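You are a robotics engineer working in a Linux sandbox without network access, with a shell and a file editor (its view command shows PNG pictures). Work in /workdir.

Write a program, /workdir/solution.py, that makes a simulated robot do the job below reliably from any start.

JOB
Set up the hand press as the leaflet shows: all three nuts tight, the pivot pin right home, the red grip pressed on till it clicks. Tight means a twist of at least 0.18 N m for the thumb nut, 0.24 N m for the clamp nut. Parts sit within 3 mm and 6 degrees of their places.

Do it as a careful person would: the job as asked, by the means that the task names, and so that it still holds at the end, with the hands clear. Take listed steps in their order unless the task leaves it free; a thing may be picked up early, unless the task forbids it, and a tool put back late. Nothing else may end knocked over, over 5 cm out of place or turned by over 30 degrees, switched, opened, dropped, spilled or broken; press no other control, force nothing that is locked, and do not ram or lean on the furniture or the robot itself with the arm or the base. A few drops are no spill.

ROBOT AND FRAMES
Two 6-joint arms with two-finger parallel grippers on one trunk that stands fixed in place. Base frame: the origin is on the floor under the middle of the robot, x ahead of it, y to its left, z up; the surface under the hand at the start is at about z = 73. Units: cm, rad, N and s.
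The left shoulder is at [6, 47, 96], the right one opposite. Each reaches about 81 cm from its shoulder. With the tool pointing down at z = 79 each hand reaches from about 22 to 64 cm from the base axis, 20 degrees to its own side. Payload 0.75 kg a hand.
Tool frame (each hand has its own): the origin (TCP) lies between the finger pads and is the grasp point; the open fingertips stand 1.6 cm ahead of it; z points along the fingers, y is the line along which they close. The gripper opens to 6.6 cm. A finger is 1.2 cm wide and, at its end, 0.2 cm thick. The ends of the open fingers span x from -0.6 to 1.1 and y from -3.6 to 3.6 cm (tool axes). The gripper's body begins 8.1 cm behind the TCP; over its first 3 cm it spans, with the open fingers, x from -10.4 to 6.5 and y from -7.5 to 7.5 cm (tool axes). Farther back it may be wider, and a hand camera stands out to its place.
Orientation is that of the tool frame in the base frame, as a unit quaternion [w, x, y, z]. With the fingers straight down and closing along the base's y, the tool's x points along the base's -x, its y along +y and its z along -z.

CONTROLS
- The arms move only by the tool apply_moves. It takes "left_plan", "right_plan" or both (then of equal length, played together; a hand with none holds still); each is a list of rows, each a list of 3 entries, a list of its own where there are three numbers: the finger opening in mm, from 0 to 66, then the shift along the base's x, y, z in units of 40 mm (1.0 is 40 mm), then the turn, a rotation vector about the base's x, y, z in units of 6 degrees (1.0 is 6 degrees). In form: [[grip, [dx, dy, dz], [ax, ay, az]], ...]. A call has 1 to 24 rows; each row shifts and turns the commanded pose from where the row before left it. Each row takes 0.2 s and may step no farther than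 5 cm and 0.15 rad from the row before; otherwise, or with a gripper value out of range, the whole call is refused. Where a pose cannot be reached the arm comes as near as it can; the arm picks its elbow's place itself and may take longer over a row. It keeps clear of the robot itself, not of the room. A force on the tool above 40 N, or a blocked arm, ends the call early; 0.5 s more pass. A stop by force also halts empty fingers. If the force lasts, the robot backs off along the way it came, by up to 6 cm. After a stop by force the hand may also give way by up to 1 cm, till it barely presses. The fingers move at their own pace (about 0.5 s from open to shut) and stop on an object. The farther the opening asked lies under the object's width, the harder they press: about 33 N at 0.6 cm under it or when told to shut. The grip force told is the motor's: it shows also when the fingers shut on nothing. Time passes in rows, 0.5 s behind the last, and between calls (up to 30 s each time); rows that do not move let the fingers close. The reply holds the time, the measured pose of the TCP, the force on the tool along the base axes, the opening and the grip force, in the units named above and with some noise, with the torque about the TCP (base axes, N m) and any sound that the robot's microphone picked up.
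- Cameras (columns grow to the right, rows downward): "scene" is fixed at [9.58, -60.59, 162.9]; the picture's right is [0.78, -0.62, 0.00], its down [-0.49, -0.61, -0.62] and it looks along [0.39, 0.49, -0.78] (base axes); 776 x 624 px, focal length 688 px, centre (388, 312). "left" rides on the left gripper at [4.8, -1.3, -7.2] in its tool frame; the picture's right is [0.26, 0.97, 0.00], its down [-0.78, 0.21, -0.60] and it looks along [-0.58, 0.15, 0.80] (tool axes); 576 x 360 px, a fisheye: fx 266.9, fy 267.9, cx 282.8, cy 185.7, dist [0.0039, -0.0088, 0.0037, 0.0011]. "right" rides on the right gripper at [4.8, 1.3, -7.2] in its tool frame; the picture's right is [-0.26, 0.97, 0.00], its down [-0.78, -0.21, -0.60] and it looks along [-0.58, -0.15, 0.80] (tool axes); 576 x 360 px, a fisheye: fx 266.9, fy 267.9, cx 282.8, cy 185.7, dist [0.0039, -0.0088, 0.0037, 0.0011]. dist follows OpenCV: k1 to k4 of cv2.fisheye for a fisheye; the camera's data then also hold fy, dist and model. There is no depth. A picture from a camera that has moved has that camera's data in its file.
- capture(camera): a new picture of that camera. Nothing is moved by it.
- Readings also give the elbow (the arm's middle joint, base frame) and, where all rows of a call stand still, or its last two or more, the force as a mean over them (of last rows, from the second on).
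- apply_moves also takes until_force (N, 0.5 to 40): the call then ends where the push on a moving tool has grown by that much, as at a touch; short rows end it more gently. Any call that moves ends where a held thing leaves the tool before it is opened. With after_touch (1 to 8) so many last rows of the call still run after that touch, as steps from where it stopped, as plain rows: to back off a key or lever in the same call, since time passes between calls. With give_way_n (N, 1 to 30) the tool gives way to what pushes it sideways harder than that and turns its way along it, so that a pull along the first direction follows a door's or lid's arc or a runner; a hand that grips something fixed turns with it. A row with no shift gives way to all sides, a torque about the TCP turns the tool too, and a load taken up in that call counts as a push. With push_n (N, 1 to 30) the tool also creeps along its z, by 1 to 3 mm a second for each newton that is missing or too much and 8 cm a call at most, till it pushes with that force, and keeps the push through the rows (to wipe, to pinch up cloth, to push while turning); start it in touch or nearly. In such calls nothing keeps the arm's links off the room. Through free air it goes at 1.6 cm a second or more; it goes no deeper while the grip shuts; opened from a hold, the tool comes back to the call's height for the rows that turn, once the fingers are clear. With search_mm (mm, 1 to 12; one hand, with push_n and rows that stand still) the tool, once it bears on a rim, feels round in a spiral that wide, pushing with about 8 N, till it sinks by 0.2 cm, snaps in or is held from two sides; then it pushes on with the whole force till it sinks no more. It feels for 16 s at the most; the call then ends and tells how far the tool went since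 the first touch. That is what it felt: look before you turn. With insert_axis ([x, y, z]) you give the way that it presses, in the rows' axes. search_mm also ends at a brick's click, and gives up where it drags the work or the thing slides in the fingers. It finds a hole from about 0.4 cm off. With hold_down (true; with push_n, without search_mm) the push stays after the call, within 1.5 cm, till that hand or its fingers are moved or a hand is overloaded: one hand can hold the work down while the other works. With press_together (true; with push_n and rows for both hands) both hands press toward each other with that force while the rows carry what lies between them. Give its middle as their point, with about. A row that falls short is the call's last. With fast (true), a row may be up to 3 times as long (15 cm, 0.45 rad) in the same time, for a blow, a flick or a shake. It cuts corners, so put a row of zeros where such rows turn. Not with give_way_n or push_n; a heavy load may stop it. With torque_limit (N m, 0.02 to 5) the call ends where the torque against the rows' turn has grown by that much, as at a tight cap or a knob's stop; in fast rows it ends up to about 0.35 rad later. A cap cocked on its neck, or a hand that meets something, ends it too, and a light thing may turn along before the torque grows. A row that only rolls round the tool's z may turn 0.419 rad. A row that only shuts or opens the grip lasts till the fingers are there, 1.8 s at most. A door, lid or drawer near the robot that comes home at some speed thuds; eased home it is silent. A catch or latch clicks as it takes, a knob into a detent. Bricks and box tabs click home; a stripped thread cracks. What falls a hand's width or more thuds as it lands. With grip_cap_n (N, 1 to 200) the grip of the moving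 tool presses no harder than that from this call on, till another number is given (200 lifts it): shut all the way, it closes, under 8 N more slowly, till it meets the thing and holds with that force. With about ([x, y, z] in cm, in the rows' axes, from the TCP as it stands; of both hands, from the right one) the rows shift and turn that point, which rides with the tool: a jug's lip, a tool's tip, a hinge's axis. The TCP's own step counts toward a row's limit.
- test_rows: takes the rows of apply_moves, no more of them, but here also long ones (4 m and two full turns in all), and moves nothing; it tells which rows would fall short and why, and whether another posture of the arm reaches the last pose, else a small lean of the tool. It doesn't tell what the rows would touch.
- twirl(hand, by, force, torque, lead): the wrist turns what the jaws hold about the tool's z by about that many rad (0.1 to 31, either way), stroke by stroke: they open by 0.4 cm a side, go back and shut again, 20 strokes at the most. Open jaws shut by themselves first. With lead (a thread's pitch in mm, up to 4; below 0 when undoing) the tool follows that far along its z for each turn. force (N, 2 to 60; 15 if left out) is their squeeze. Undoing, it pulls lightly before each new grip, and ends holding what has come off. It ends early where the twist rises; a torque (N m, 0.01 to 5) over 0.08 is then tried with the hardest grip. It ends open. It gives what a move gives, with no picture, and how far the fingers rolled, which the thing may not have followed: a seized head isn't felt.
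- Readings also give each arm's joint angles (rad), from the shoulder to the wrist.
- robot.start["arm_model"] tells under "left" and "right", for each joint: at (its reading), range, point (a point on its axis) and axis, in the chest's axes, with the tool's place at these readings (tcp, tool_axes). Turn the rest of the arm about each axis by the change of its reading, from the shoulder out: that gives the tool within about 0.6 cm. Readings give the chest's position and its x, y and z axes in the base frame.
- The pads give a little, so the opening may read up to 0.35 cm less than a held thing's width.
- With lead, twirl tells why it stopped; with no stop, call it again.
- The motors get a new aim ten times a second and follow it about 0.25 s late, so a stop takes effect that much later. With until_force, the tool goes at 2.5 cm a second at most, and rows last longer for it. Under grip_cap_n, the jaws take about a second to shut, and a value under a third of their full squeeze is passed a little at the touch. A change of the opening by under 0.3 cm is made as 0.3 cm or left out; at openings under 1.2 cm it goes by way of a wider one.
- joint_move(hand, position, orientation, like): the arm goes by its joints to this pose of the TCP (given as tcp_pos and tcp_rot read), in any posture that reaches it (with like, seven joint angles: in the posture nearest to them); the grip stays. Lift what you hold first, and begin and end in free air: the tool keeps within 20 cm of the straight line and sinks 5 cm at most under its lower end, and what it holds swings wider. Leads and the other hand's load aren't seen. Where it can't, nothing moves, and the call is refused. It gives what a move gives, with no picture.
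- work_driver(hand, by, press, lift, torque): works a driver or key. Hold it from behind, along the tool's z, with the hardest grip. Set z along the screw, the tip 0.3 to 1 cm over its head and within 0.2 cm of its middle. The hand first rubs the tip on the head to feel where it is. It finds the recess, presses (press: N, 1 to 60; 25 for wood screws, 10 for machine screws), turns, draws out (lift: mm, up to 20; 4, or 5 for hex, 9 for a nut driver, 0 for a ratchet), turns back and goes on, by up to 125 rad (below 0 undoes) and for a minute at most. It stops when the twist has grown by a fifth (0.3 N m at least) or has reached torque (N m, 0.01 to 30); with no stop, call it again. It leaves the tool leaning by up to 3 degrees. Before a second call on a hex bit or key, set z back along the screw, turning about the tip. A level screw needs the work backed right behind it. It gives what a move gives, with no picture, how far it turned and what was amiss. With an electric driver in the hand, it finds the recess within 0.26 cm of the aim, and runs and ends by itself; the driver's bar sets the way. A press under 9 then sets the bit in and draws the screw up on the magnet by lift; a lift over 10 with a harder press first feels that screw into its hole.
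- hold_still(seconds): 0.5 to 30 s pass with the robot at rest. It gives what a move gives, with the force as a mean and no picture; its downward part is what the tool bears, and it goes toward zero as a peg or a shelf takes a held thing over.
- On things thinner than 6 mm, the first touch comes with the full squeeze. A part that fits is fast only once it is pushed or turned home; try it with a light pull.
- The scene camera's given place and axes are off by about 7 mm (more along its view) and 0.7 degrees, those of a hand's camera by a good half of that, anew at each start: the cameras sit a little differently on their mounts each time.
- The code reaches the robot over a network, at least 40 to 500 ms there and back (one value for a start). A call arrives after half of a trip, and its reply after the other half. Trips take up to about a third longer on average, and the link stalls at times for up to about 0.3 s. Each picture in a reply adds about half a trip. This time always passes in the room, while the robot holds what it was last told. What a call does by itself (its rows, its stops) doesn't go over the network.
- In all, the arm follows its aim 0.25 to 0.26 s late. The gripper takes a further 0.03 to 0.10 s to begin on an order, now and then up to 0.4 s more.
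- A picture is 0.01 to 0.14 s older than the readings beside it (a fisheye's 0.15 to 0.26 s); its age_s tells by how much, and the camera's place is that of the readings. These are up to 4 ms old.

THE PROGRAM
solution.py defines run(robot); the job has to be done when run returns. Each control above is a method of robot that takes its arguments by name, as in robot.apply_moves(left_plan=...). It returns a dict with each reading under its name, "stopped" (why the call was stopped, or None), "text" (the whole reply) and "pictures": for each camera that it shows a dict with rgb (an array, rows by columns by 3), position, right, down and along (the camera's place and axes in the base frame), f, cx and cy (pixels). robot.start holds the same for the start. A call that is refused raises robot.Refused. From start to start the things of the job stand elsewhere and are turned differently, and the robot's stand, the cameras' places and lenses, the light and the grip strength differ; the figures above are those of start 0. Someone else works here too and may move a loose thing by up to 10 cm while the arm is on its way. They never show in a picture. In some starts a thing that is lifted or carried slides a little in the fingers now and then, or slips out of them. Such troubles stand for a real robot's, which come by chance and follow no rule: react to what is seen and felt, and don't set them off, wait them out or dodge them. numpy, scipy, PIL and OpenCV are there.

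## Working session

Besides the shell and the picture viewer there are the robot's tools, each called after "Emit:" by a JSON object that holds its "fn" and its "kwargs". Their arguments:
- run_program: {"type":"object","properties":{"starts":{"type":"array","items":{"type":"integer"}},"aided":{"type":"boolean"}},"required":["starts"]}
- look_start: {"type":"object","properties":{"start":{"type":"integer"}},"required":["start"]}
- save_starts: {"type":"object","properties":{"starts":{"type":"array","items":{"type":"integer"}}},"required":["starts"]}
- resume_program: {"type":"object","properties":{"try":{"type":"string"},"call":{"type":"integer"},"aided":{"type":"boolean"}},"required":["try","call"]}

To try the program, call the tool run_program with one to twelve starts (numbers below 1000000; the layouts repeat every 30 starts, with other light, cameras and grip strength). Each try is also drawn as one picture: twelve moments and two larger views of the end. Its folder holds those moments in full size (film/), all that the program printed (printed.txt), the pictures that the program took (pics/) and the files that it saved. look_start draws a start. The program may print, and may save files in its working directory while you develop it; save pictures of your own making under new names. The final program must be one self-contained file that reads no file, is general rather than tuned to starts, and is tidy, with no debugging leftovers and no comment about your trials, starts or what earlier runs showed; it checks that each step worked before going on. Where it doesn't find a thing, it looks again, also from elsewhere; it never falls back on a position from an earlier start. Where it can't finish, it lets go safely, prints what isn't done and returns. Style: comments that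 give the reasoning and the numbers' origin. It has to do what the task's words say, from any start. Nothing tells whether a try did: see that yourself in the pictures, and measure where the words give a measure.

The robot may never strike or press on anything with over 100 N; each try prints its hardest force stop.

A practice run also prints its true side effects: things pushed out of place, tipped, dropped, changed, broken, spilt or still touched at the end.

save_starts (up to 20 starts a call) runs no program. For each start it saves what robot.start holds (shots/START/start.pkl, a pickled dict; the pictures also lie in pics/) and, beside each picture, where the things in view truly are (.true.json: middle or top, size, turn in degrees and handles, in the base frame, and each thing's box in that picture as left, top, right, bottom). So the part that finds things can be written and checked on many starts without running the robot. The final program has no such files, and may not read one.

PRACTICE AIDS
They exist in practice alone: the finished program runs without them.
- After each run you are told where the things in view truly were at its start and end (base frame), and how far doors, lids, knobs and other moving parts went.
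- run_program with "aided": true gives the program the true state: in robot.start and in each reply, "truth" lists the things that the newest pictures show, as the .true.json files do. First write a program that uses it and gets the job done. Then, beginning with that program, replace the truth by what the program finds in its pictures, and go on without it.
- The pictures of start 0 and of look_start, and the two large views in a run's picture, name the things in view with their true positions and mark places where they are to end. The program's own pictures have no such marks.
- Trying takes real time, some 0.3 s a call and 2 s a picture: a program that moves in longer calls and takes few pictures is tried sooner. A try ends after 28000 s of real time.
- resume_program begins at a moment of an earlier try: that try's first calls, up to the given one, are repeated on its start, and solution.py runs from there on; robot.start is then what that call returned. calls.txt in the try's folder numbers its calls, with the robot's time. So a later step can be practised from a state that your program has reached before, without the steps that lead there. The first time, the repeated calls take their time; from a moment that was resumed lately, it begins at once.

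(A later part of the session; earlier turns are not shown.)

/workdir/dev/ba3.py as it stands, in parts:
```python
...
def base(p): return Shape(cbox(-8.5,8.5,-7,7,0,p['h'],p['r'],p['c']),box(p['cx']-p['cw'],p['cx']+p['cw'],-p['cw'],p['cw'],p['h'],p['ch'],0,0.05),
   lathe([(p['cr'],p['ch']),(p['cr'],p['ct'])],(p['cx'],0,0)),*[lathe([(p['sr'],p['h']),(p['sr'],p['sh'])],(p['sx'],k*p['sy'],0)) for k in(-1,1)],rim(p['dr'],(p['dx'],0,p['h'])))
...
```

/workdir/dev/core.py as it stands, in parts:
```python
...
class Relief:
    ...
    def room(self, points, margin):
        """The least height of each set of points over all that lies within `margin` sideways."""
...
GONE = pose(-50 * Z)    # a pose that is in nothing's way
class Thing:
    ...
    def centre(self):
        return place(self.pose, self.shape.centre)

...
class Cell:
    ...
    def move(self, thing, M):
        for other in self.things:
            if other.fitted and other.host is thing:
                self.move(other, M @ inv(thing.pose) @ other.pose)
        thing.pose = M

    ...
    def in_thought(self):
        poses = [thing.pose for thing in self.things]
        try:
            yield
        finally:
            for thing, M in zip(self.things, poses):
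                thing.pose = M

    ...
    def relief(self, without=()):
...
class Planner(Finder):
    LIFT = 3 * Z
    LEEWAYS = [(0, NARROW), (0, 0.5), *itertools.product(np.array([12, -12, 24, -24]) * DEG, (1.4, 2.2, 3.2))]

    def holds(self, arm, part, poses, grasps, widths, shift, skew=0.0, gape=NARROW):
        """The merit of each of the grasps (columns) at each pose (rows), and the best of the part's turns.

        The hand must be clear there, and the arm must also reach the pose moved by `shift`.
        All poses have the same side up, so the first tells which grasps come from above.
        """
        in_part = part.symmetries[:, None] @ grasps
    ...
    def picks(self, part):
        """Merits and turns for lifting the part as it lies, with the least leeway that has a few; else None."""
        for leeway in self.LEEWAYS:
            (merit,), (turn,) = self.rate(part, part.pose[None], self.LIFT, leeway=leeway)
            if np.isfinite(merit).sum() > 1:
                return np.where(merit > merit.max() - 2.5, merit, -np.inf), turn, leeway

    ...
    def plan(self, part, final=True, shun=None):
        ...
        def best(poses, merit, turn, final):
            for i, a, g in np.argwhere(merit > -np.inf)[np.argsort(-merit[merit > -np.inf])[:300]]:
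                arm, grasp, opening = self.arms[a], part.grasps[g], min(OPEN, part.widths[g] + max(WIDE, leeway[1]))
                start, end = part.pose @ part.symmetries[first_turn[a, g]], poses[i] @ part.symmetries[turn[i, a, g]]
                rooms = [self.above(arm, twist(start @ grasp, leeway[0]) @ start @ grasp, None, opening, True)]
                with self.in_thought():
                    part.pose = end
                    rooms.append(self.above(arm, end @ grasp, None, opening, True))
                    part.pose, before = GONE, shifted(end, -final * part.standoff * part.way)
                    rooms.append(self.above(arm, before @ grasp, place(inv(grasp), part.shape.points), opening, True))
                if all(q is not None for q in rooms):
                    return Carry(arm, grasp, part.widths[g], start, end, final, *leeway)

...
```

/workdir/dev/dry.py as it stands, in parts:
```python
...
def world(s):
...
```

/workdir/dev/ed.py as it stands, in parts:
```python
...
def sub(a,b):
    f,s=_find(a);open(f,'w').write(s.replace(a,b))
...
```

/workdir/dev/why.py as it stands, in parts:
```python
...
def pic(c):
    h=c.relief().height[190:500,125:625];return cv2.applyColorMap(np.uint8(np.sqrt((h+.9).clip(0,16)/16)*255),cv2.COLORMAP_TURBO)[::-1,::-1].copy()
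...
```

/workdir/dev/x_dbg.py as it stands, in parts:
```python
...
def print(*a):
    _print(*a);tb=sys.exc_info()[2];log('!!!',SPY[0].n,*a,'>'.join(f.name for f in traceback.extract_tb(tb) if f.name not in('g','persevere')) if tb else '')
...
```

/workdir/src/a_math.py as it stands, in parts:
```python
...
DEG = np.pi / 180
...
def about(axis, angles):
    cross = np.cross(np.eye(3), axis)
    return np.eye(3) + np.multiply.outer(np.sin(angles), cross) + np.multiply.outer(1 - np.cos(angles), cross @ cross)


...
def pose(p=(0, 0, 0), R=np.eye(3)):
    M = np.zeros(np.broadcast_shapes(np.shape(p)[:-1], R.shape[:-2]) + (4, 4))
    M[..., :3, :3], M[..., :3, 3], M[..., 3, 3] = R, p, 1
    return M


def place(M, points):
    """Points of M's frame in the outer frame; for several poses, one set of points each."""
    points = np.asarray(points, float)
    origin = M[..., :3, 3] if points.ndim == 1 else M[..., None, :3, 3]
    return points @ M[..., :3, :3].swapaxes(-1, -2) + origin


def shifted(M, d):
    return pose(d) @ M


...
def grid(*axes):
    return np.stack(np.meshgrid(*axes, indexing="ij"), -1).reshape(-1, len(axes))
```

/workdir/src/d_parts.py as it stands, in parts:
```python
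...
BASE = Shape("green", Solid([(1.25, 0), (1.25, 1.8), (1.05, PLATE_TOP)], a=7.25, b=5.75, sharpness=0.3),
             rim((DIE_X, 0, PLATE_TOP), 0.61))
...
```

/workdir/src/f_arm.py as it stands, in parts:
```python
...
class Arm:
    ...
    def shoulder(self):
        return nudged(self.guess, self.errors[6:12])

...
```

```bash
cd /workdir && cat src/d_parts.py src/a_math.py; cat dev/dry.py dev/mode.py dev/x_dbg.py dev/x_log.py dbg dry build.sh
```

```text
# ---------------------------------------------------------------- the press and its parts

# All work is done in the press's frame: its origin lies under the middle of the base, on the work
# board, with the column toward +x. The sizes were measured in close pictures by the hand cameras.
TABLE, BOARD_X, BOARD_Y = -0.9, (-21.73, 11.72), (-40, 40)
PLATE_TOP, COLUMN_X, COLUMN_TOP, SPINDLE_TOP = 2.0, 5.5, 15.6, 17.2
STUD_X, STUD_Y, STUD_TOP, DIE_X = -1.4, 5.0, 4.0, -5.0
RAM_HOLDER = np.array([4, -33, 4])

BOARD = Shape("wood", box(BOARD_X, BOARD_Y, (TABLE, 0)))
DROP = Shape("motley", box((-70, BOARD_X[0] - 3.5), (-70, 70), (TABLE - 1, TABLE)))     # where the table has ended
HOLDERS = Shape("wood", box((2.2, 5.8), (-34.8, -31.2), (0, 4)), rim(RAM_HOLDER, 0.73),
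                box((-17.8, -14.2), (-17.8, -14.2), (0, 1.2)), rim((-16, -16, 1.2), 0.625),
                box((-18.4, -13.6), (15.62, 16.38), (0, 0.8)),
                box((-16.8, -15.2), (-29.2, -26.8), (0, 1.55)))
BASE = Shape("green", Solid([(1.25, 0), (1.25, 1.8), (1.05, PLATE_TOP)], a=7.25, b=5.75, sharpness=0.3),
             rim((DIE_X, 0, PLATE_TOP), 0.61))
POSTS = Shape("steel", box((4.5, 6.5), (-1, 1), (PLATE_TOP, COLUMN_TOP), 0.05),
              rod(0.39, (COLUMN_TOP, SPINDLE_TOP), COLUMN_X),
              *[rod(0.29, (PLATE_TOP, STUD_TOP), STUD_X, y) for y in (-STUD_Y, STUD_Y)])

FENCE = Shape("steel", box((-6.6, 6.6), (-1.1, 1.1), (0, 1.2)),
              *[rim((x, 0, z), 0.354, facing=f) for x in (-5, 5) for z, f in ((1.2, 0), (0, 180))])
DIE = Shape("dark", Solid([(0.47, 0), (0.57, 0.1), (0.57, 1.1)]),
            Solid([(1.29, 1.1), (1.29, 2.33), (1.12, 2.5)], creases=(0, 2)))
SPACER = Shape("dark", box((-1.6, 1.6), (-1.6, 1.6), (0, 5.5), 0.3),
               rim((0, 0, 5.5), square=1.07), rim((0, 0, 0), square=1.07, facing=180))
THUMB_NUT = Shape("brass", Solid([(1.17, 0), (1.25, 0.08), (1.25, 1.2), (1.17, 1.28)], creases=(1, 2)),
                  rim((0, 0, 1.28), 0.305), rim((0, 0, 0), 0.305, facing=180))
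HEAD = Shape("green", box((-1.8, 1.8), (-1.8, 1.8), (0, 8.4), soft=0.2), rim((0, 0, 8.4), square=1.06),
             box((-12.5, 0), (-1.8, 1.8), (0, 2.8), soft=0.2),
             box((-7.2, -4), (-1.8, 1.8), (0.5, 6.17), soft=0.2),
             box((-7.2, -4), (0.755, 1.8), (1, 8.6), soft=0.2),
             box((-7.2, -4), (-1.8, -0.755), (1, 8.6), soft=0.2),
             box((-4.45, -4), (-1.8, 1.8), (1, 8.6), soft=0.2),
             rim((-5.8, 1.8, 7.2), 0.43, facing=-90), rim((-5.8, -1.8, 7.2), 0.43, facing=90),
             rod(1.6, (2.8, 3.3), -10.5), rim((-10.5, 0, 3.3), 1.155))
WASHER = Shape("steel", rod(1.5, (0, 0.4)), rim((0, 0, 0.4), 0.42), rim((0, 0, 0), 0.42, facing=180))
CLAMP_NUT = Shape("dark", Solid([(1.6, 0), (1.7, 0.1), (1.7, 1.9), (1.6, 2)], creases=(1, 2)))
SPRING = Shape("glitter", rod(1.06, (0, 2.2)), rim((0, 0, 2.2), 0.85), rim((0, 0, 0), 0.85, facing=180))
RAM = Shape("steel", Solid([(0.39, 0), (0.69, 1), (0.69, 8)], creases=(0,)), rod(1.19, (8, 9.15)))
LEVER = Shape("dark", box((-4.48, 4.52), (-0.68, 0.68), (0, 1.98)),
              Solid([(0.48, 1.98), (0.48, 7.4), (0.38, 7.5)], pose([-3.39, 0, 0])),
              rim((3.22, 0.68, 1), 0.43, facing=-90), rim((3.22, -0.68, 1), 0.43, facing=90))
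PIN = Shape("brass", Solid([(0.18, 0), (0.4, 0.6), (0.4, 4.2)], creases=(0,)), rod(0.79, (4.2, 5.5)))
GRIP = Shape("red", Solid([(1.185, 0), (1.1, 0.4), (1.03, 1), (1.155, 2.2), (1.18, 5), (1.13, 5.9), (0.9, 6.35)],
                          creases=(0, 6)))
# The leaflet leans back by 30 degrees on its stand; its frame lies at the middle of its lower edge.
LEAFLET = Shape("motley", Solid([(0, 0), (0, 30)], pose(R=about(Y, 30 * DEG)), a=0.15, b=21))
import contextlib
import dataclasses
import functools
import itertools
import types

import cv2
import numpy as np
from scipy.linalg import block_diag
from scipy.spatial import ConvexHull, cKDTree
from scipy.spatial.transform import Rotation

# Lengths are in cm, angles in rad, forces in N. A pose is a 4 x 4 matrix.
# The helpers take single values or stacks of them.

DEG = np.pi / 180
X, Y, Z = np.eye(3)
norm = np.linalg.norm
inv = np.linalg.inv
random = np.random.default_rng(0)


def unit(v):
    return v / np.maximum(norm(v, axis=-1, keepdims=True), 1e-12)


def dot(a, b):
    return (a * b).sum(-1)


def angle(a, b):
    return np.arccos(np.clip(dot(unit(a), unit(b)), -1, 1))


def rot(v):
    return Rotation.from_rotvec(v).as_matrix()


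def rotvec(R):
    return Rotation.from_matrix(R).as_rotvec()


def about(axis, angles):
    cross = np.cross(np.eye(3), axis)
    return np.eye(3) + np.multiply.outer(np.sin(angles), cross) + np.multiply.outer(1 - np.cos(angles), cross @ cross)


def turn_onto(a, b):
    """The smallest rotation that takes direction a to direction b."""
    return rot(unit(np.cross(a, b)) * angle(a, b)[..., None])


def pose(p=(0, 0, 0), R=np.eye(3)):
    M = np.zeros(np.broadcast_shapes(np.shape(p)[:-1], R.shape[:-2]) + (4, 4))
    M[..., :3, :3], M[..., :3, 3], M[..., 3, 3] = R, p, 1
    return M


def place(M, points):
    """Points of M's frame in the outer frame; for several poses, one set of points each."""
    points = np.asarray(points, float)
    origin = M[..., :3, 3] if points.ndim == 1 else M[..., None, :3, 3]
    return points @ M[..., :3, :3].swapaxes(-1, -2) + origin


def shifted(M, d):
    return pose(d) @ M


def turned(M, R, pivot):
    return pose(pivot - R @ pivot, R) @ M


def nudged(M, step):
    """M turned about its own origin by step[:3] and shifted by step[3:]."""
    return pose(M[..., :3, 3] + step[..., 3:], rot(step[..., :3]) @ M[..., :3, :3])


def step_to(A, B):
    """The step with nudged(A, step) == B."""
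    turn = rotvec(B[..., :3, :3] @ A[..., :3, :3].swapaxes(-1, -2))
    return np.concatenate([turn, B[..., :3, 3] - A[..., :3, 3]], axis=-1)


def levelled(M):
    return pose(M[:3, 3] * [1, 1, 0], about(Z, rotvec(M[:3, :3])[2]))


def carried_over(offset):
    """The matrix that restates a step about a point as one about the point `offset` from it."""
    return np.block([[np.eye(3), np.zeros((3, 3))], [np.cross(offset, np.eye(3)), np.eye(3)]])


def planar_doubt(degrees, shift):
    """The covariance of a step for a thing that keeps lying flat."""
    return np.diag([2e-4, 2e-4, degrees * DEG, shift, shift, 2e-3]) ** 2


def grid(*axes):
    return np.stack(np.meshgrid(*axes, indexing="ij"), -1).reshape(-1, len(axes))
from synth import *
import re,traceback
REAL={int(d.split('start')[1])%30:d.split('/')[-1] for d in sorted(glob.glob('/workdir/runs/041_*'))}
def world(s):
    if s in REAL:
        n=max(int(re.findall(r'ck(\d+)',f)[0]) for f in glob.glob(f'/workdir/runs/{REAL[s]}/ck*.pkl'));o,_=load(REAL[s],n)
        c,P=cell(s,Job)
        for a,b in zip(c.things,o.things): a.pose=b.pose
        for a,b in zip(c.arms,o.arms): a.guess,a.errors=b.guess,b.errors
        c.ground=c.lay_out_room()
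    else:
        c,P=cell(s,Job)
        if c.leaflet.pose is None: c.leaflet.pose=pose([17,-27,TABLE])
        if P['spring'].pose is None: P['spring'].pose=pose({10:[1.5,-12.2,0],25:[11.7,-1.2,0]}[s])
        for t in pm.truth(s):
            if t['tilt']>80 and KEY.get(t['name'])=='spacer': P['spacer'].pose=pickle.load(open('/workdir/tmp/f58.pkl','rb'))['spacer'] if s==28 else pose(t['centre']-c.o,about(Z,t['yaw']*DEG)@about(Y,np.pi/2))@pose([0,0,-2.75])
    for p in c.parts:
        if p.pose is None: print(s,'no',p.name);p.pose=pose([-19,-35,0])
    return c,P
ST=dict(t=0)
def send(a,aims,**k):
    a.aim=np.array(aims[-1]);setq(a,a.aim);ST['t']+=.2*len(aims)+.7
    a.readings[a.side+'_gripper_width']=a.opening or a.expect;a.readings['stopped']=None;a.readings['heard']='snap'
Arm.send=send;Arm.leads=lambda a,q,r:0*q
def jump(a,q): a.aim=a.planned=q;a.adrift=False;setq(a,q)
Arm.jump=jump
def look(c,a):
    for h in c.arms:
        if h.load: h.load.pose=h.tool()@h.in_hand
    return types.SimpleNamespace(pose=a.camera(a.q,a.errors))
Eyes.look=look;Hands.confirm=lambda *a:0;Hands.measure_load=lambda c,a:look(c,a)
_co=Hands.close_on
def close_on(c,p,k): k.arm.expect=k.width;_co(c,p,k)
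Hands.close_on=close_on
Finder.check=lambda c,p:c.close_ups(p.shape,p.pose)
def examine(c,p):
    p.fitted=True;c.close_ups(p.shape,p.pose,(25,60));p.n=getattr(p,'n',0)+1
    if not p.pitch or p.n>1: p.pose=p.goal
    return .12*(p.n==1)*(p.pitch>0)
Fitter.examine=examine
def pinch(c,nut,a,f): a.expect=nut.widths[0];a.grip(0)
Wrench.pinch=pinch
def tighten(c,nut):
    a,st=c.best_stroke(nut,8,steady=True);list(itertools.islice(c.strokes(nut,a,st),2));c.rise(a)
Wrench.tighten=tighten
_bs=Wrench.best_stroke
def bs(c,nut,*a,**k):
    r=_bs(c,nut,*a,**k);ST['o'].append('%s%d'%(r[0].side[0],len(r[1])-1));return r
Wrench.best_stroke=bs
_pl=Hands.plan
def plan(c,p,*a,**k):
    r=_pl(c,p,*a,**k);ST['c']+=(' '+p.name+':')*bool(k);ST['c']+=r.arm.side[0].upper() if r.final else r.arm.side[0];ST['c']+='(%.0f,%.1f)'%(r.skew/DEG,r.gape)*(r.gape!=NARROW);return r
Hands.plan=plan
_db=Hands.drag_base
def db(c,M): ST['c']+=' drag%s'%M[:2,3].round();_db(c,M)
Hands.drag_base=db
if __name__=='__main__':
  for a in sys.argv[1:]:
    s,*only=a.split(':');s=int(s);c,P=world(s);ST.update(t=0,o=[]);T0=time.process_time()
    for name,step,*pp in list(c.steps())[1:]:
        t0=time.process_time();ST['c']='';p=pp[0] if pp else c.posts
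        try:
            if not only or any(o in p.name for o in only): step(*pp)
        except Setback as e: ST['o'].append('\n   !! %s: %s %s'%(p.name,e,'>'.join(f.name for f in traceback.extract_tb(e.__traceback__)[2:])))
        if len(ST['c'])>1 or time.process_time()-t0>8: ST['o'].append('%s %s %.0fs'%(p.name,ST['c'],time.process_time()-t0))
        if not p.fitted:
            for a in c.arms: a.load=None;a.opening=OPEN;a.readings[a.side+'_gripper_width']=OPEN;a.jump(a.parked)
        p.pose,p.fitted=p.goal,True
    print(s,'t%.0f cpu%.0f'%(ST['t'],time.process_time()-T0),'|'.join(ST['o']),flush=True)
WALL=25;Job.TRIES=1;Job.let_go=Job.stand_clear
def choose(c,S): return S[:1]
def wrap(cls,name,after):
    f=getattr(cls,name)
    def g(self,*a,**k):
        n=self.robot.n;pre={x.side:x.in_hand for x in getattr(self,'arms',[])};pre['t']=time.process_time();r=f(self,*a,**k);pre['t']=time.process_time()-pre['t'];after(self,r,n,pre,*a,**k);return r
    setattr(cls,name,g)
def f1(x): return '['+' '.join('%.1f'%y for y in x)+']'
def true(c,p,M=None):
    b=c.robot.truth.get(('press work board',False))
    if not b: return ''
    o=np.array([b['centre'][0]+5,b['centre'][1],73.9]);m=place(p.pose if M is None else M,p.shape.centre)
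    T=[t for t in c.robot.last_truth+list(c.robot.truth.values()) if KEY.get(t['name']) and p.name.endswith(KEY[t['name']])]
    if not T: return 'T?'
    t=min(T,key=lambda t:norm(t['centre']-o-m));return 'T%s t%d'%(f1(t['centre']-o-m),t['tilt'])
def _m(c,r,n,pre,a):
    views,e=r;p=a.load;snap(c,p.name,views,place(p.pose,p.shape.centre))
    log(c.robot.n,'measured %.2f %.2f part %.2f'%(views[0].support,views[1].support,e.support),f1(step_to(pre[a.side],a.in_hand)*K6))
wrap(Hands,'measure_load',_m)
def _s(a,r,n,pre,goal,way,mouth,tol,force=0):
    f=a.in_hand if a.load else np.eye(4)
    if a.load or a.robot.n-n>20 or r>.15: log(a.robot.n,'feed',a.robot.n-n,f1(step_to(goal@f,a.tool()@f)*K6),'J3 %.0f'%(a.q[2]/DEG),'F',f1(a.read('wrist_force')))
wrap(Arm,'feed',_s)
wrap(Hands,'plan',lambda c,r,n,pre,p,**k:log(n,'plan',p.name*bool(k),'(%.0f,%.1f)'%(r.skew/DEG,r.gape)*(r.gape!=NARROW),r.arm.side,'final' if r.final else 'park'+f1(r.end[:3,3]),r.width,'tilts',f1([angle((M@r.grasp)[:3,2],-Z)/DEG for M in(r.start,r.end)]),'cpu %.0f'%pre['t']))
def _cu(c,r,n,pre,*a): c.robot.views=r
wrap(Finder,'close_ups',_cu)
wrap(Finder,'survey',lambda c,r,n,pre,a:log(c.robot.n,'survey',len(r),'cpu %.0f'%pre['t']))
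_ex=Fitter.examine
def examine(c,p):
    try: return _ex(c,p)
    finally:
        M=p.goal if p.pose is None else p.pose;V=getattr(c.robot,'views',[])
        if V:
            snap(c,'ex_'+p.name,V,place(M,p.shape.centre));e=c.fit_part(p,M,V,1e-8*np.eye(6),(2,))[1]
            log(c.robot.n,'examine %.2f %.2f part %.2f'%(V[0].support,V[1].support,e.support),f1(np.array(p.misfit(M))*[10,10,1/DEG]),true(c,p,M),'base',f1((step_to(np.eye(4),c.base.pose)*K6)[2:5]))
Fitter.examine=examine
_rec=Finder.recognise
def recognise(c,views):
    M=c.missing;t=time.process_time();n=c.robot.n;_rec(c,views)
    log(c.robot.n,'recognise',c.robot.n-n,'cpu %.0f'%(time.process_time()-t),'|'.join(p.name+' '+('MISSING' if p.pose is None else f1(place(p.pose,p.shape.centre))+' t%.0f '%(angle(p.pose[:3,2],Z)/DEG)+true(c,p)) for p in M if len(M)<5 or p.pose is None or __import__('re').search(r'\?|\.[3-9]|[1-9]\.',true(c,p)) or 3<angle(p.pose[:3,2],Z)/DEG%90<83))
Finder.recognise=recognise
_pers=Job.persevere
def persevere(c,step,*parts):
    checkpoint(c);log('=====',step.__name__,*[p.name for p in parts],'t %.0f cpu %.0f'%(c.readings['time_s'],time.process_time()));_pers(c,step,*parts);c.stage=getattr(c,'stage',0)+1
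Job.persevere=persevere
_print=print
def print(*a):
    _print(*a);tb=sys.exc_info()[2];log('!!!',SPY[0].n,*a,'>'.join(f.name for f in traceback.extract_tb(tb) if f.name not in('g','persevere')) if tb else '')
SPY=[]
def run(robot):
    if robot.start['time_s']>0: r,n=open('/workdir/dev/resume.txt').read().split();c=restore(robot,r,int(n))[0];c.readings.update(robot.start)
    else: c=Job(Spy(robot))
    SPY.append(c.robot)
    exec(open('/workdir/dev/mode.py').read(),globals())
    try: c.work(choose(c,list(c.steps()))[getattr(c,'stage',0):])
    except Exception: log('CRASH',traceback.format_exc()[-900:])
    import resource;log('END t %.0f cpu %.0f MB %.0f'%(c.readings['time_s'],time.process_time(),resource.getrusage(0).ru_maxrss/1e3))
import pickle,time,sys,traceback
cv2.setNumThreads(1)
np.set_printoptions(precision=2,suppress=True,linewidth=200)
LOG=open('log.txt','w')
def log(*a): __import__("builtins").print(*a,file=LOG,flush=True)
T0=time.time();WALL=100
K6=np.r_[[1/DEG]*3,[10]*3]
class Spy:
    def __init__(s,r): s.r=r;s.start=r.start;s.Refused=r.Refused;s.n=0;s.truth={};s.f=open('calls.pkl','wb');s.keep('start',{},r.start)
    def keep(s,name,kw,out):
        s.last_truth=out.get('truth') or getattr(s,'last_truth',[])
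        for t in out.get('truth') or []: s.truth[t['name'],t['name']=='thumb nut' and t['centre'][1]>-2.5]=t
        o=dict(out);o.pop('text',None)
        if o.get('pictures'): o['pictures']={k:dict(p,rgb=cv2.imencode('.png',p['rgb'])[1]) for k,p in o['pictures'].items()}
        pickle.dump((name,kw,o),s.f);s.f.flush()
    def __getattr__(s,name):
        def call(**kw):
            out=getattr(s.r,name)(**kw);s.n+=1;s.keep(name,kw,out)
            if time.time()-T0>60*WALL: raise RuntimeError('wall limit')
            extra=[l for l in out['text'].split('\n') if l and not l.startswith(('left_','right_','time_s','chest','left joints','right joints','head pan'))]
            if extra and name!='capture': log('   TEXT',s.n,' | '.join(extra)[:300])
            return out
        return call
SHAPES={k:v for k,v in globals().items() if isinstance(v,Shape)}
class _Out(pickle.Pickler):
    def persistent_id(s,o):
        if isinstance(o,Spy): return 'robot'
        if isinstance(o,type) and globals().get(o.__name__) is o and o.__module__==Spy.__module__: return o.__name__
        if isinstance(o,Shape): return [k for k,v in SHAPES.items() if v is o][0]
def checkpoint(c):
    c.reliefs={};n=c.robot.n;log('CHECKPOINT',n)
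    with open('ck%d.pkl'%n,'wb') as f: _Out(f).dump(c)
def restore(robot,run,n):
    r=Spy(robot);r.n=n
    class In(pickle.Unpickler):
        def persistent_load(s,k): return r if k=='robot' else globals()[k]
    c=In(open(f'/workdir/runs/{run}/ck{n}.pkl','rb')).load()
    return c,{p.name:p for p in c.parts}
#!/bin/bash
# dev build with logging; ./dbg run n -> resume from that checkpoint
cd /workdir; [ -n "$1" ] && echo "$1 $2" > dev/resume.txt
./build.sh dev/x_log.py dev/x_truth.py dev/x_dbg.py
sed -i 's/^\( *\)tight += \(.*\)$/&;log(self.robot.n,"twist",arm.side[0],np.round(100*np.array(twists)).astype(int),"base",f1((step_to(np.eye(4),self.base.pose)*K6)[2:5]))/' solution.py
python3 -c "import ast;ast.parse(open('/workdir/solution.py').read())"
#!/bin/bash
cd /workdir; printf '%s\n' "$@" | timeout 575 xargs -P2 -n3 ./py dry.py 2>&1
#!/bin/bash
# concatenates src/*.py into dev/core.py (and, with an argument, into solution.py)
cd /workdir; python3 - "$@" <<'PY'
import glob,sys
s='\n\n\n'.join(open(f).read().strip('\n') for f in sorted(glob.glob('src/*.py')))+'\n'
open('dev/core.py','w').write(s)
if sys.argv[1:]: open('solution.py','w').write(s+(''.join('\n\n'+open(f).read() for f in sys.argv[1:] if f!='final')))
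PY
```

```bash
cd /workdir && cat dev/ed.py dev/why.py dev/synth.py dev/replay.py dev/x_truth.py; cat src/e_vision.py
```

```text
import glob,re
def _find(text):
    F=[f for f in sorted(glob.glob('/workdir/src/*.py')) if text in open(f).read()]
    assert len(F)==1,(text[:60],F);s=open(F[0]).read();assert s.count(text)==1,('twice',text[:60]);return F[0],s
def sub(a,b):
    f,s=_find(a);open(f,'w').write(s.replace(a,b))
def redef(head,new):
    """replace the def/class whose first line starts with head (including its indent)"""
    f,s=_find('\n'+head);i=s.index('\n'+head)+1;ind=len(head)-len(head.lstrip())
    m=re.compile(r'\n+ {0,%d}\S'%ind).search(s,i);j=m.start() if m else len(s.rstrip('\n'))
    if not new.strip(): i=len(s[:i].rstrip('\n'))
    open(f,'w').write(s[:i]+new.strip('\n')+s[j:])
from dry import *
def show(c,p,M,shift,tag):
    for a in c.arms:
        m,t=c.holds(a,p,M[None],p.grasps,p.widths,shift);g=np.flatnonzero(np.isfinite(m[0]))
        if not len(g): continue
        T=M@p.symmetries[t[0,g]]@p.grasps[g];q=a.solve(T)
        print(' ',tag,a.side[0],'n',len(g),'w',set(p.widths[g].tolist()),'own tilt',sorted(set(np.round(angle(p.grasps[g][:,:3,2],-Z)/DEG*np.sign(p.grasps[g][:,2,0])).astype(int).tolist())),'J3',(q[:,2]/DEG).max().round(),'J2',(q[:,1]/DEG).min().round(),'merit %.1f'%(m[0,g]+p.merits[g]).max(),'strain %.2f'%a.strain(q,p.shape is HEAD).min())
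def upto(s,name):
    c,P=world(s)
    for p in c.parts:
        if name in p.name: return c,p
        p.pose,p.fitted=p.goal,True
def pic(c):
    h=c.relief().height[190:500,125:625];return cv2.applyColorMap(np.uint8(np.sqrt((h+.9).clip(0,16)/16)*255),cv2.COLORMAP_TURBO)[::-1,::-1].copy()
if __name__=='__main__':
  I=[]
  for a in sys.argv[1:]:
    s,n=a.split(':');c,p=upto(int(s),n);print(a,place(p.pose,p.shape.centre),p.pose[:3,2],'shoulders',[x.shoulder[:2,3].round().tolist() for x in c.arms])
    show(c,p,p.pose,c.LIFT,'pick');show(c,p,p.short_of(p.slide),(p.slide-p.standoff)*p.way,'last')
    I.append(cv2.putText(pic(c),a,(5,20),0,.7,(255,255,255),2))
  sheet(I,3)
from replay import *
import pm
exec(open('/workdir/dev/x_truth.py').read().split('def draw')[0])
import copy
_B=Thing('base',BASE,np.eye(4));_P=pickle.dumps((_B,list_parts(_B)))
def _lp(base):
    b,P=pickle.loads(_P)
    for p,q in zip(P,_Q):
        p.shape=q.shape
        if p.host is b: p.host=base
    return P
_Q=list_parts(_B);core.list_parts=_lp
def cell(s,cls=None):
    r=Fake();r.start=pickle.load(open(f'/workdir/shots/{s}/start.pkl','rb'));c=(cls or Hands)(r)
    T=pm.truth(s)
    B=[t for t in T if t['name']=='press base'] or [dict(name='press base',centre=np.add([t for t in T if t['name']=='press work board'][0]['centre'],[5,0,0]))]
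    T=T+B;o=np.array([*B[0]['centre'][:2],73.9])
    for a in c.arms: a.guess=shifted(a.stand,-o);setq(a,a.parked)
    P=from_truth(c,c.parts,T);c.ground=c.lay_out_room();c.o=o
    return c,P
def setq(a,q):
    M=a.stand@forward(q);a.readings[a.side+'_tcp_pos']=M[:3,3];a.readings[a.side+'_tcp_rot']=np.roll(Rotation.from_matrix(M[:3,:3]).as_quat(),1)
import os;os.environ['OMP_NUM_THREADS']='1';os.environ['OPENBLAS_NUM_THREADS']='1'
import sys,pickle,time,glob,json
from core import *
import core
cv2.setNumThreads(1)
np.set_printoptions(precision=2,suppress=True,linewidth=200)
K6=np.r_[[1/DEG]*3,[10]*3]
def calls(run):
    with open(f'/workdir/runs/{run}/calls.pkl','rb') as f:
        while True:
            try: n,kw,o=pickle.load(f)
            except Exception: return
            for p in (o.get('pictures') or {}).values(): p['rgb']=cv2.imdecode(p['rgb'],1)
            yield n,kw,o
class Fake:
    def capture(s,camera): return s.out
def replay(run,cls=None,n=99):
    it=calls(run);r=Fake();r.start=next(it)[2];c=(cls or Eyes)(r);V=[]
    for name,kw,o in it:
        if name=='capture':
            r.out=o;V.append(c.look(c.arms[kw['camera']=='right']))
            if len(V)>=n: break
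        else: c.readings.update(o)
    return c,V
def draw(v,things,z=1,crop=None):
    im=cv2.resize(v.rgb[...,::-1],None,fx=z,fy=z,interpolation=cv2.INTER_CUBIC).copy()
    things=[t for t in things if t.pose is not None]
    for t in things:
        H=[s.hull@inv(o.pose) for o in things if o is not t for s in o.shape.solids]
        for u in v.edges(t.shape,t.pose,H)[1]: cv2.circle(im,tuple(np.round(((u+0.5)*z-0.5)*8).astype(int).tolist()),6,(255,0,255),-1,cv2.LINE_AA,3)
    if crop is not None: im=cv2.getRectSubPix(im,(crop[1],crop[1]),tuple(((v.pixels(crop[0])+.5)*z).clip(0,5000).tolist()))
    return im
def sheet(I,n,name='/workdir/tmp/a.jpg'):
    I=list(I);I+=[I[0]*0]*(-len(I)%n);cv2.imwrite(name,np.vstack([np.hstack(I[i:i+n]) for i in range(0,len(I),n)]))
def load(run,n):
    r=Fake()
    class In(pickle.Unpickler):
        def persistent_load(s,k): return r if k=='robot' else getattr(core,k)
    c=In(open(f'/workdir/runs/{run}/ck{n}.pkl','rb')).load()
    return c,{p.name:p for p in c.parts}
KEY={'lower die':'die','guide fence':'fence','square spacer':'spacer','press head':'head','thick washer':'washer','return spring':'spring','press ram':'ram','press lever':'lever','pivot pin':'pivot pin','thumb nut':'thumb nut','clamp nut':'clamp nut','lever grip':'red grip'}
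def from_truth(c,parts,things):
    base=[t for t in things if t['name']=='press work board'][0];o=c.o=np.array([base['centre'][0]+5,base['centre'][1],73.9])
    P={p.name:p for p in parts}
    for t in things:
        k=KEY.get(t['name'])
        if t['name']=='leaflet':
            c.leaflet.pose=pose([*(t['centre']-o)[:2],TABLE],about(Z,(t['yaw']+90)*DEG))@pose([-9.3,0,0])
        if not k: continue
        M=pose(np.array([*t['centre'][:2],t['foot_top_z'][0]])-o,about(Z,t['yaw']*DEG))
        if k in('head','lever'): M=M@pose(R=about(Z,np.pi/2))
        if k=='head': M=M@pose([5.35,0,0])
        if k=='pivot pin': M=pose(t['centre']-o,about(X,np.pi/2))@pose([0,0,-2.75])
        if k=='thumb nut': k=('left ' if M[1,3]>0 else 'right ')+k
        P[k].pose=M
    return P
def draw(v,things,z=1,crop=None):
    im=cv2.resize(v.rgb[...,::-1],None,fx=z,fy=z,interpolation=cv2.INTER_CUBIC).copy()
    things=[t for t in things if t.pose is not None]
    for t in things:
        H=[s.hull@inv(o.pose) for o in things if o is not t for s in o.shape.solids]
        for u in v.edges(t.shape,t.pose,H)[1]: cv2.circle(im,tuple(np.round(((u+0.5)*z-0.5)*8).astype(int).tolist()),6,(255,0,255),-1,cv2.LINE_AA,3)
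    if crop is not None: im=cv2.getRectSubPix(im,(crop[1],crop[1]),tuple(((v.pixels(crop[0])+.5)*z).clip(0,5000).tolist()))
    return im
def snap(c,name,views,at):
    cv2.imwrite('s%03d_%s.jpg'%(c.robot.n,name.replace(' ','_')),np.hstack([draw(v,c.things,2,(at,480)) for v in views]))
def st(a,tag,goal=None):
    log('%4d %5.0f %-8s'%(a.robot.n,a.readings['time_s'],tag),a.side[0],'err',None if goal is None else step_to(goal,a.tool()@(a.in_hand if a.load else np.eye(4)))*K6,'F',a.read('wrist_force'),'w',a.width)
# ---------------------------------------------------------------- pictures

class Lens:
    """A hand camera's fisheye, after OpenCV's model."""

    def __init__(self, picture):
        self.size = np.array(picture["rgb"].shape[1::-1])
        self.focal = np.array([picture["f"], picture["fy"]])
        self.centre = np.array([picture["cx"], picture["cy"]]) - 0.5    # counted from a pixel's middle
        self.terms = np.r_[picture["dist"][::-1], 1]
        self.lit = self.open_area([])
        # The ray through every third pixel; the distortion is under a pixel and left out here.
        v, u = ((grid(*[np.arange(1, n, 3) for n in self.size[::-1]]) - self.centre[::-1]) / self.focal[::-1]).T
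        self.rays = (rot(np.c_[-v, u, 0 * u]) @ Z).reshape(self.size[1] // 3, -1, 3)

    def project(self, points):
        across = np.hypot(points[..., :1], points[..., 1:2]) + 1e-9
        off_axis = np.arctan2(across, points[..., 2:])
        bent = off_axis * np.polyval(self.terms, np.minimum(off_axis ** 2, 2.2))
        return points[..., :2] * (bent / across) * self.focal + self.centre

    def open_area(self, bodies):
        """The pixels inside the lens's dark rim that none of these convex bodies covers."""
        area = np.zeros(self.size[::-1], np.uint8)
        cv2.circle(area, self.centre.astype(int).tolist(), int(1.08 * self.focal[0]), 1, -1)
        cv2.rectangle(area, (0, 0), (self.size - 1).tolist(), 0, 7)
        for points in bodies:
            ahead = points[angle(points, Z) < 80 * DEG]
            if len(ahead) > 2:
                cv2.fillConvexPoly(area, cv2.convexHull(self.project(ahead).astype(np.int32)), 0)
        return cv2.erode(area, np.ones((7, 7))) > 0


def lookup(image, pixels):
    at = (pixels + 0.5).astype(int)
    return image[at[..., 1].clip(0, image.shape[0] - 1), at[..., 0].clip(0, image.shape[1] - 1)]


def blurred(image, sigma):
    return cv2.GaussianBlur(image.astype(np.float32), (0, 0), sigma)


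def above(values, limit, width):
    """A soft comparison, from 0 to 1."""
    return 0.5 + 0.5 * np.tanh((values - limit) / width)


class View:
    """One picture, with the pose of its camera and the parts of the robot that were in its way."""
    FAINT = 0.035       # a step of this share of the brightness per pixel is just above grain

    def __init__(self, rgb, lens, camera, bodies):
        self.rgb, self.lens, self.pose = rgb, lens, camera
        self.open = lens.open_area(bodies)
        self.robot = grown([hull_of(points) for points in bodies], 0.15)
        self.wood = np.array([205, 175, 125])

    def pixels(self, points):
        return self.lens.project((points - self.pose[:3, 3]) @ self.pose[:3, :3])

    def shows(self, points, hulls):
        return lookup(self.open, self.pixels(points)) & ~hidden(self.pose[:3, 3], points, hulls)

    def balance(self, hulls):
        """Take the bare board as the measure for brightness and colour cast."""
        points = grid(np.arange(*BOARD_X), np.arange(*BOARD_Y), [0.05])
        points = points[self.shows(points, hulls)]
        if len(points) > 50:
            self.wood = np.percentile(lookup(self.rgb, self.pixels(points)), 60, axis=0)
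        self.tint_map.cache_clear()

    @functools.lru_cache(4)
    def channels(self):
        """Brightness and two colour differences, and the brightness of the surroundings."""
        mix = np.array([[0.33, 0.33, 0.33], [0.8, -0.8, 0], [0.35, 0.35, -0.7]]) / 255
        image = blurred(cv2.transform(np.float32(self.rgb), mix), 0.6)
        return image, blurred(image[..., 0], 3) + 0.15

    def likeness(self, colour):
        """For each pixel, from 0 to 1. The limits part the colours of the materials as close pictures show them."""
        red, green, blue = cv2.split(cv2.log((blurred(self.rgb, 0.8) + 8) / np.float32(self.wood + 8)))
        light, warm, cold = (red + green + blue) / 3, red - green, blue - green
        if colour == "wood":
            return above(warm, -0.14, 0.04) * above(cold, -0.3, 0.1) * above(-cold, -0.24, 0.05)
        if colour == "green":
            return (above(-warm, 0.4, 0.1) + above(-warm - cold, 0.58, 0.08)) / 2    # the table is a duller green
        if colour == "brass":
            return above(-cold, 0.25, 0.1) * above(-warm, -0.4, 0.1)
        if colour == "red":
            return above(warm, 0.45, 0.15)
        if colour == "glitter":     # wire mirrors all round it, in thin bright lines
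            lines = cv2.morphologyEx(light, cv2.MORPH_TOPHAT, np.ones((9, 9), np.uint8))
            wire = above(blurred(lines, 3), 0.1, 0.04) * above(cold - warm, 0.1, 0.07)
            return cv2.morphologyEx(wire, cv2.MORPH_CLOSE, np.ones((9, 9), np.uint8))
        neutral = above(warm, -0.3, 0.04) * above(warm + cold, -0.14, 0.06)
        grey = neutral * above(cold - warm, 0.16, 0.07)
        if colour == "dark":    # from above it mirrors the ceiling
            return np.maximum(grey * above(-light, 0.1, 0.2), neutral * above(-light, 1, 0.15) * above(-warm, -0.2, 0.1))
        return grey * above(light, -0.5, 0.2)

    @functools.lru_cache(30)
    def tint_map(self, colour, blur):
        return np.float16(blurred(self.likeness(colour) * self.open, blur) / (blurred(self.open, blur) + 1e-3))

    @functools.lru_cache(24)
    def edge_map(self, blur):
        """The edges with their direction doubled, so that clutter cancels in the blur."""
        image, level = self.channels()
        gx, gy = cv2.Sobel(image, -1, 1, 0, scale=1 / 8), cv2.Sobel(image, -1, 0, 1, scale=1 / 8)
        xx, xy, yy = [cv2.transform(product, np.ones((1, 3))) for product in (gx * gx, gx * gy, gy * gy)]
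        weight = self.open / (xx + yy + (self.FAINT * level) ** 2)
        return np.float16(blurred(cv2.merge([(xx - yy) * weight, 2 * xy * weight]), blur / 2) * (1 + blur / 6))

    def trace(self, middles, directions):
        """Pixel, outward normal and length of edge pieces given in the camera's frame."""
        a, b = self.lens.project(middles - directions / 2), self.lens.project(middles + directions / 2)
        return (a + b) / 2, unit(b - a)[:, ::-1] * [-1, 1], norm(b - a, axis=1)

    def rate(self, shape, poses, blur):
        """For each pose: the length of outline that the picture bears out, and the length in view."""
        stride = slice(None, None, 1 + 2 * (len(shape.pieces) // (1400 if blur < 3 else 500)))
        middles, directions, first, second = shape.pieces[stride].swapaxes(0, 1)
        seen_from = inv(self.pose) @ poses
        eyes = inv(seen_from)[:, :3, 3]
        facing = eyes @ first.T > dot(middles, first), eyes @ second.T > dot(middles, second)
        which, piece = np.nonzero(facing[0] != facing[1])
        R, side = seen_from[which, :3, :3], np.where(facing[0][which, piece], 1, -1)[:, None]
        pixel, outward, length = self.trace(np.einsum("nij,nj->ni", R, middles[piece]) + seen_from[which, :3, 3],
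                                            np.einsum("nij,nj->ni", R, directions[piece] * side))
        tint, edges = self.tint_map(shape.colour, blur), self.edge_map(blur)
        nx, ny = outward.T
        edge = dot(lookup(edges, pixel), np.c_[nx * nx - ny * ny, 2 * nx * ny])
        inner, outer = [lookup(tint, pixel + k * blur * outward).astype(float) for k in (-1, 1)]
        length *= lookup(self.open, pixel)
        found = edge * (0.25 + 0.25 * inner) + 0.5 * (inner - outer)
        return np.array([np.bincount(which, length * share, len(poses)) for share in (found, 1)])

    def edges(self, shape, M, hulls):
        """The edge pieces that should show: points, pixels, normals, lengths and weights."""
        eye = place(inv(M), self.pose[:3, 3])
        first, second = dot((eye - shape.pieces[:, :1]), shape.pieces[:, 2:]).T > 0
        weight = np.where(first != second, 1, shape.creases * first)
        keep = np.flatnonzero(weight)
        for i, solid in enumerate(shape.solids):
            behind = hidden(eye, shape.pieces[keep, 0], grown([solid.hull], -0.07))
            keep = keep[~behind | (shape.owners[keep] == i)]
        seen_from = inv(self.pose) @ M
        points, near = place(M, shape.pieces[keep, 0]), place(seen_from, shape.pieces[keep, 0])
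        pixel, normal, length = self.trace(near, shape.pieces[keep, 1] @ seen_from[:3, :3].T)
        free = lookup(self.lens.lit, pixel)
        free[free] = ~(hidden(np.zeros(3), near[free], self.robot)
                       | hidden(self.pose[:3, 3], points[free], grown(hulls, -0.04)))
        length = np.minimum(length, 8)
        return points[free], pixel[free], normal[free], length[free], (weight[keep] * length / 4)[free]

    def probe(self, pixel, normal, length, reach):
        """How far along each normal the picture has an edge, and how distinct that is (0 to 1)."""
        image, level = self.channels()
        steps = np.arange(-reach - 1, reach + 1.01, 0.5)
        line = pixel[:, None] + steps[:, None] * normal[:, None]
        aside = (normal[:, ::-1] * [1, -1] * length[:, None] / 3)[:, None]
        profile = sum(cv2.remap(image, np.float32(line + k * aside), None, cv2.INTER_CUBIC,
                                borderMode=cv2.BORDER_REPLICATE) for k in (-1, 0, 1)) / 3
        slope = norm(profile[:, 2:] - profile[:, :-2], axis=2) / lookup(level, pixel)[:, None]
        a, b, c, steps = slope[:, :-2], slope[:, 1:-1], slope[:, 2:], steps[2:-2]
        distinct = b * b / (b * b + self.FAINT ** 2) * ((b >= a) & (b > c))
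        best = np.arange(len(b)), (distinct * np.sqrt(b) * np.exp(-1.5 * (steps / reach) ** 2)).argmax(1)
        between = (0.25 * (c - a) / np.maximum(2 * b - a - c, 1e-6)).clip(-0.25, 0.25)
        return steps[best[1]] + between[best], distinct[best]

    def evidence(self, shape, M, hulls, reach, pivot):
        """What the edges say about a step of the shape about the pivot."""
        points, pixel, normal, length, weight = self.edges(shape, M, hulls)
        if not len(points):
            return Evidence()
        offset, distinct = self.probe(pixel, normal, length, reach)
        gain = np.stack([dot(self.pixels(points + 1e-3 * a) - self.pixels(points), normal) * 1e3
                         for a in (X, Y, Z)], 1)
        J = np.c_[np.cross(points - pivot, gain), gain]
        # An edge is found to 0.25 px, but neighbours err alike, so each counts as good to 0.6 px.
        trust = weight * distinct / (1 + (2.5 * offset / reach) ** 2) ** 2 / 0.6 ** 2
        return Evidence(J.T @ (J * trust[:, None]), J.T @ (trust * offset),
                        weight @ (distinct * np.exp(-(offset / 1.2) ** 4)), weight.sum())


@dataclasses.dataclass
class Evidence:
    """Normal equations for a step, and how much of the expected edge length was found."""
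    information: np.ndarray = dataclasses.field(default_factory=lambda: np.zeros((6, 6)))
    pull: np.ndarray = dataclasses.field(default_factory=lambda: np.zeros(6))
    found: float = 0.0
    expected: float = 0.0

    def __add__(self, other):
        return Evidence(self.information + other.information, self.pull + other.pull,
                        self.found + other.found, self.expected + other.expected)

    def through(self, slopes):
        return Evidence(slopes.T @ self.information @ slopes, slopes.T @ self.pull, self.found, self.expected)

    @property
    def merit(self):
        return self.found - 0.3 * self.expected

    @property
    def support(self):
        return self.found / (self.expected + 2)


def best_of(fits):
    return max(fits, key=lambda fit: fit[1].merit)


def evolve(rate, doubt, count, blurs):
    """The best rated step within the doubt: keep the best few and scatter new ones round them, ever closer."""
    steps = random.multivariate_normal(np.zeros(6), doubt, count)
    for stage, blur in enumerate(blurs):
        best = steps[np.argsort(0.002 * dot(steps @ inv(doubt), steps) - rate(steps, blur))[:12]]
        parents = np.repeat(best, min(count // 20, 25), axis=0)
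        # Differences between good steps point along the valley in which the best one lies.
        along = random.permutation(parents) - random.permutation(parents)
        scatter = random.multivariate_normal(np.zeros(6), doubt, len(parents)) * 0.3 * 0.55 ** stage
        steps = np.vstack([best, parents + 0.4 * along + scatter])
    return best[0]
```

```bash
cd /workdir && cat > /tmp/e1.py <<'EOF'
from ed import *
sub("""            with self.in_thought():
                for earlier in self.parts[:self.parts.index(part)]:
                    earlier.pose = earlier.goal
                return not self.picks(part)""","""            with self.in_thought():
                self.move(self.base, np.eye(4))
                for earlier in self.parts[:self.parts.index(part)]:
                    earlier.pose = earlier.goal
                return not self.picks(part)""")
sub("np.array([12, -12, 24, -24])","np.array([12, -12, 24, -24, 36, -36])")
EOF
PYTHONPATH=dev python3 /tmp/e1.py; ./build.sh; cat py; (timeout 500 ./py dry.py 8:col:spacer 15:col:spring &  timeout 500 ./py dry.py 25:col:spring; wait)
```

```text
#!/bin/bash
# run a script (file or stdin) with dev/ on the path
cd /workdir/dev; PYTHONPATH=/workdir/dev:$PYTHONPATH exec python3 "$@"
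8 t227 cpu37 column  drag[-4. -0.] spacer:r(24,2.2) drag[0. 0.] 35s
25 t201 cpu52 column  drag[-5.  5.] spring:r drag[0. 0.] 49s
15 t0 cpu25 
   !! column: no hand can get at the spring make_way|column  17s|
   !! spring: no hand can get at the spring fetch>make_way|spring  8s
```

```bash
cd /workdir && cat > /tmp/t.py <<'EOF'
from why import *
c,P=world(15);p=P['spring'];print(p.centre,p.pose[:3,2],[x.shoulder[:3,3].round(1) for x in c.arms])
cv2.imwrite('/workdir/tmp/a.jpg',cv2.resize(pic(c),None,fx=2,fy=2))
with c.in_thought():
    c.move(c.base,GONE)
    r=c.picks(p);print('no base',r and (np.isfinite(r[0]).sum(1),r[2]))
    for o in c.parts:
        if o is not p:o.pose=GONE
    r=c.picks(p);print('nothing',r and (np.isfinite(r[0]).sum(1),r[2]))
    c.leaflet.pose=GONE
    r=c.picks(p);print('no leaflet',r and (np.isfinite(r[0]).sum(1),r[2]))
around=c.relief([c.base,c.posts])
for length, bearing in grid([4, 7, 10], np.arange(90, 271, 22.5) * DEG):
    way = shifted(c.base.pose, np.outer(np.linspace(0.1, 1, 10), about(Z, bearing) @ X * length))
    free=around.room(place(way, BASE.pieces[:, 0]), 1.0).min() > -0.1
    with c.in_thought():
        c.move(c.base,way[-3]);r=c.picks(p)
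    print(length,round(bearing/DEG),free,r and (np.isfinite(r[0]).sum(1),np.round(r[2],2)))
for o in c.parts: print(o.name,o.centre.round(1))
EOF
./py /tmp/t.py
```

```text
[13.73 -1.46  0.16] [ 1.   -0.01  0.  ] [array([-39.5,  44.7,  22.1]), array([-39.4, -49.6,  22.2])]
no base (array([2, 0]), (np.float64(-0.20943951023931956), 1.4))
nothing (array([2, 0]), (np.float64(-0.20943951023931956), 1.4))
no leaflet (array([2, 0]), (np.float64(-0.20943951023931956), 1.4))
4.0 90 True None
4.0 112 False None
4.0 135 False None
4.0 158 False None
4.0 180 False None
4.0 202 False None
4.0 225 False None
4.0 248 True None
4.0 270 True None
7.0 90 True None
7.0 112 False None
7.0 135 False None
7.0 158 False None
7.0 180 False None
7.0 202 False None
7.0 225 False None
7.0 248 False None
7.0 270 True None
10.0 90 False None
10.0 112 False None
10.0 135 False None
10.0 158 False None
10.0 180 False (array([2, 0]), array([-0.42,  2.2 ]))
10.0 202 False (array([2, 0]), array([-0.42,  2.2 ]))
10.0 225 False None
10.0 248 False None
10.0 270 False None
fence [-15.7  -7.4   0.6]
die [ -8.3 -34.4   1.3]
spacer [11.4 19.6  2.7]
left thumb nut [-11.9   4.7   0.6]
right thumb nut [ -1.8 -19.    0.6]
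head [ 0.5 22.5  4.3]
washer [-16.  16.   1.]
clamp nut [-18.   27.2   1. ]
spring [13.7 -1.5  0.2]
ram [ 13.5 -17.7   3.7]
lever [  2.8 -24.3   3.8]
pivot pin [-16.  -28.6   1.6]
red grip [-11.7 -22.9   3.2]
```

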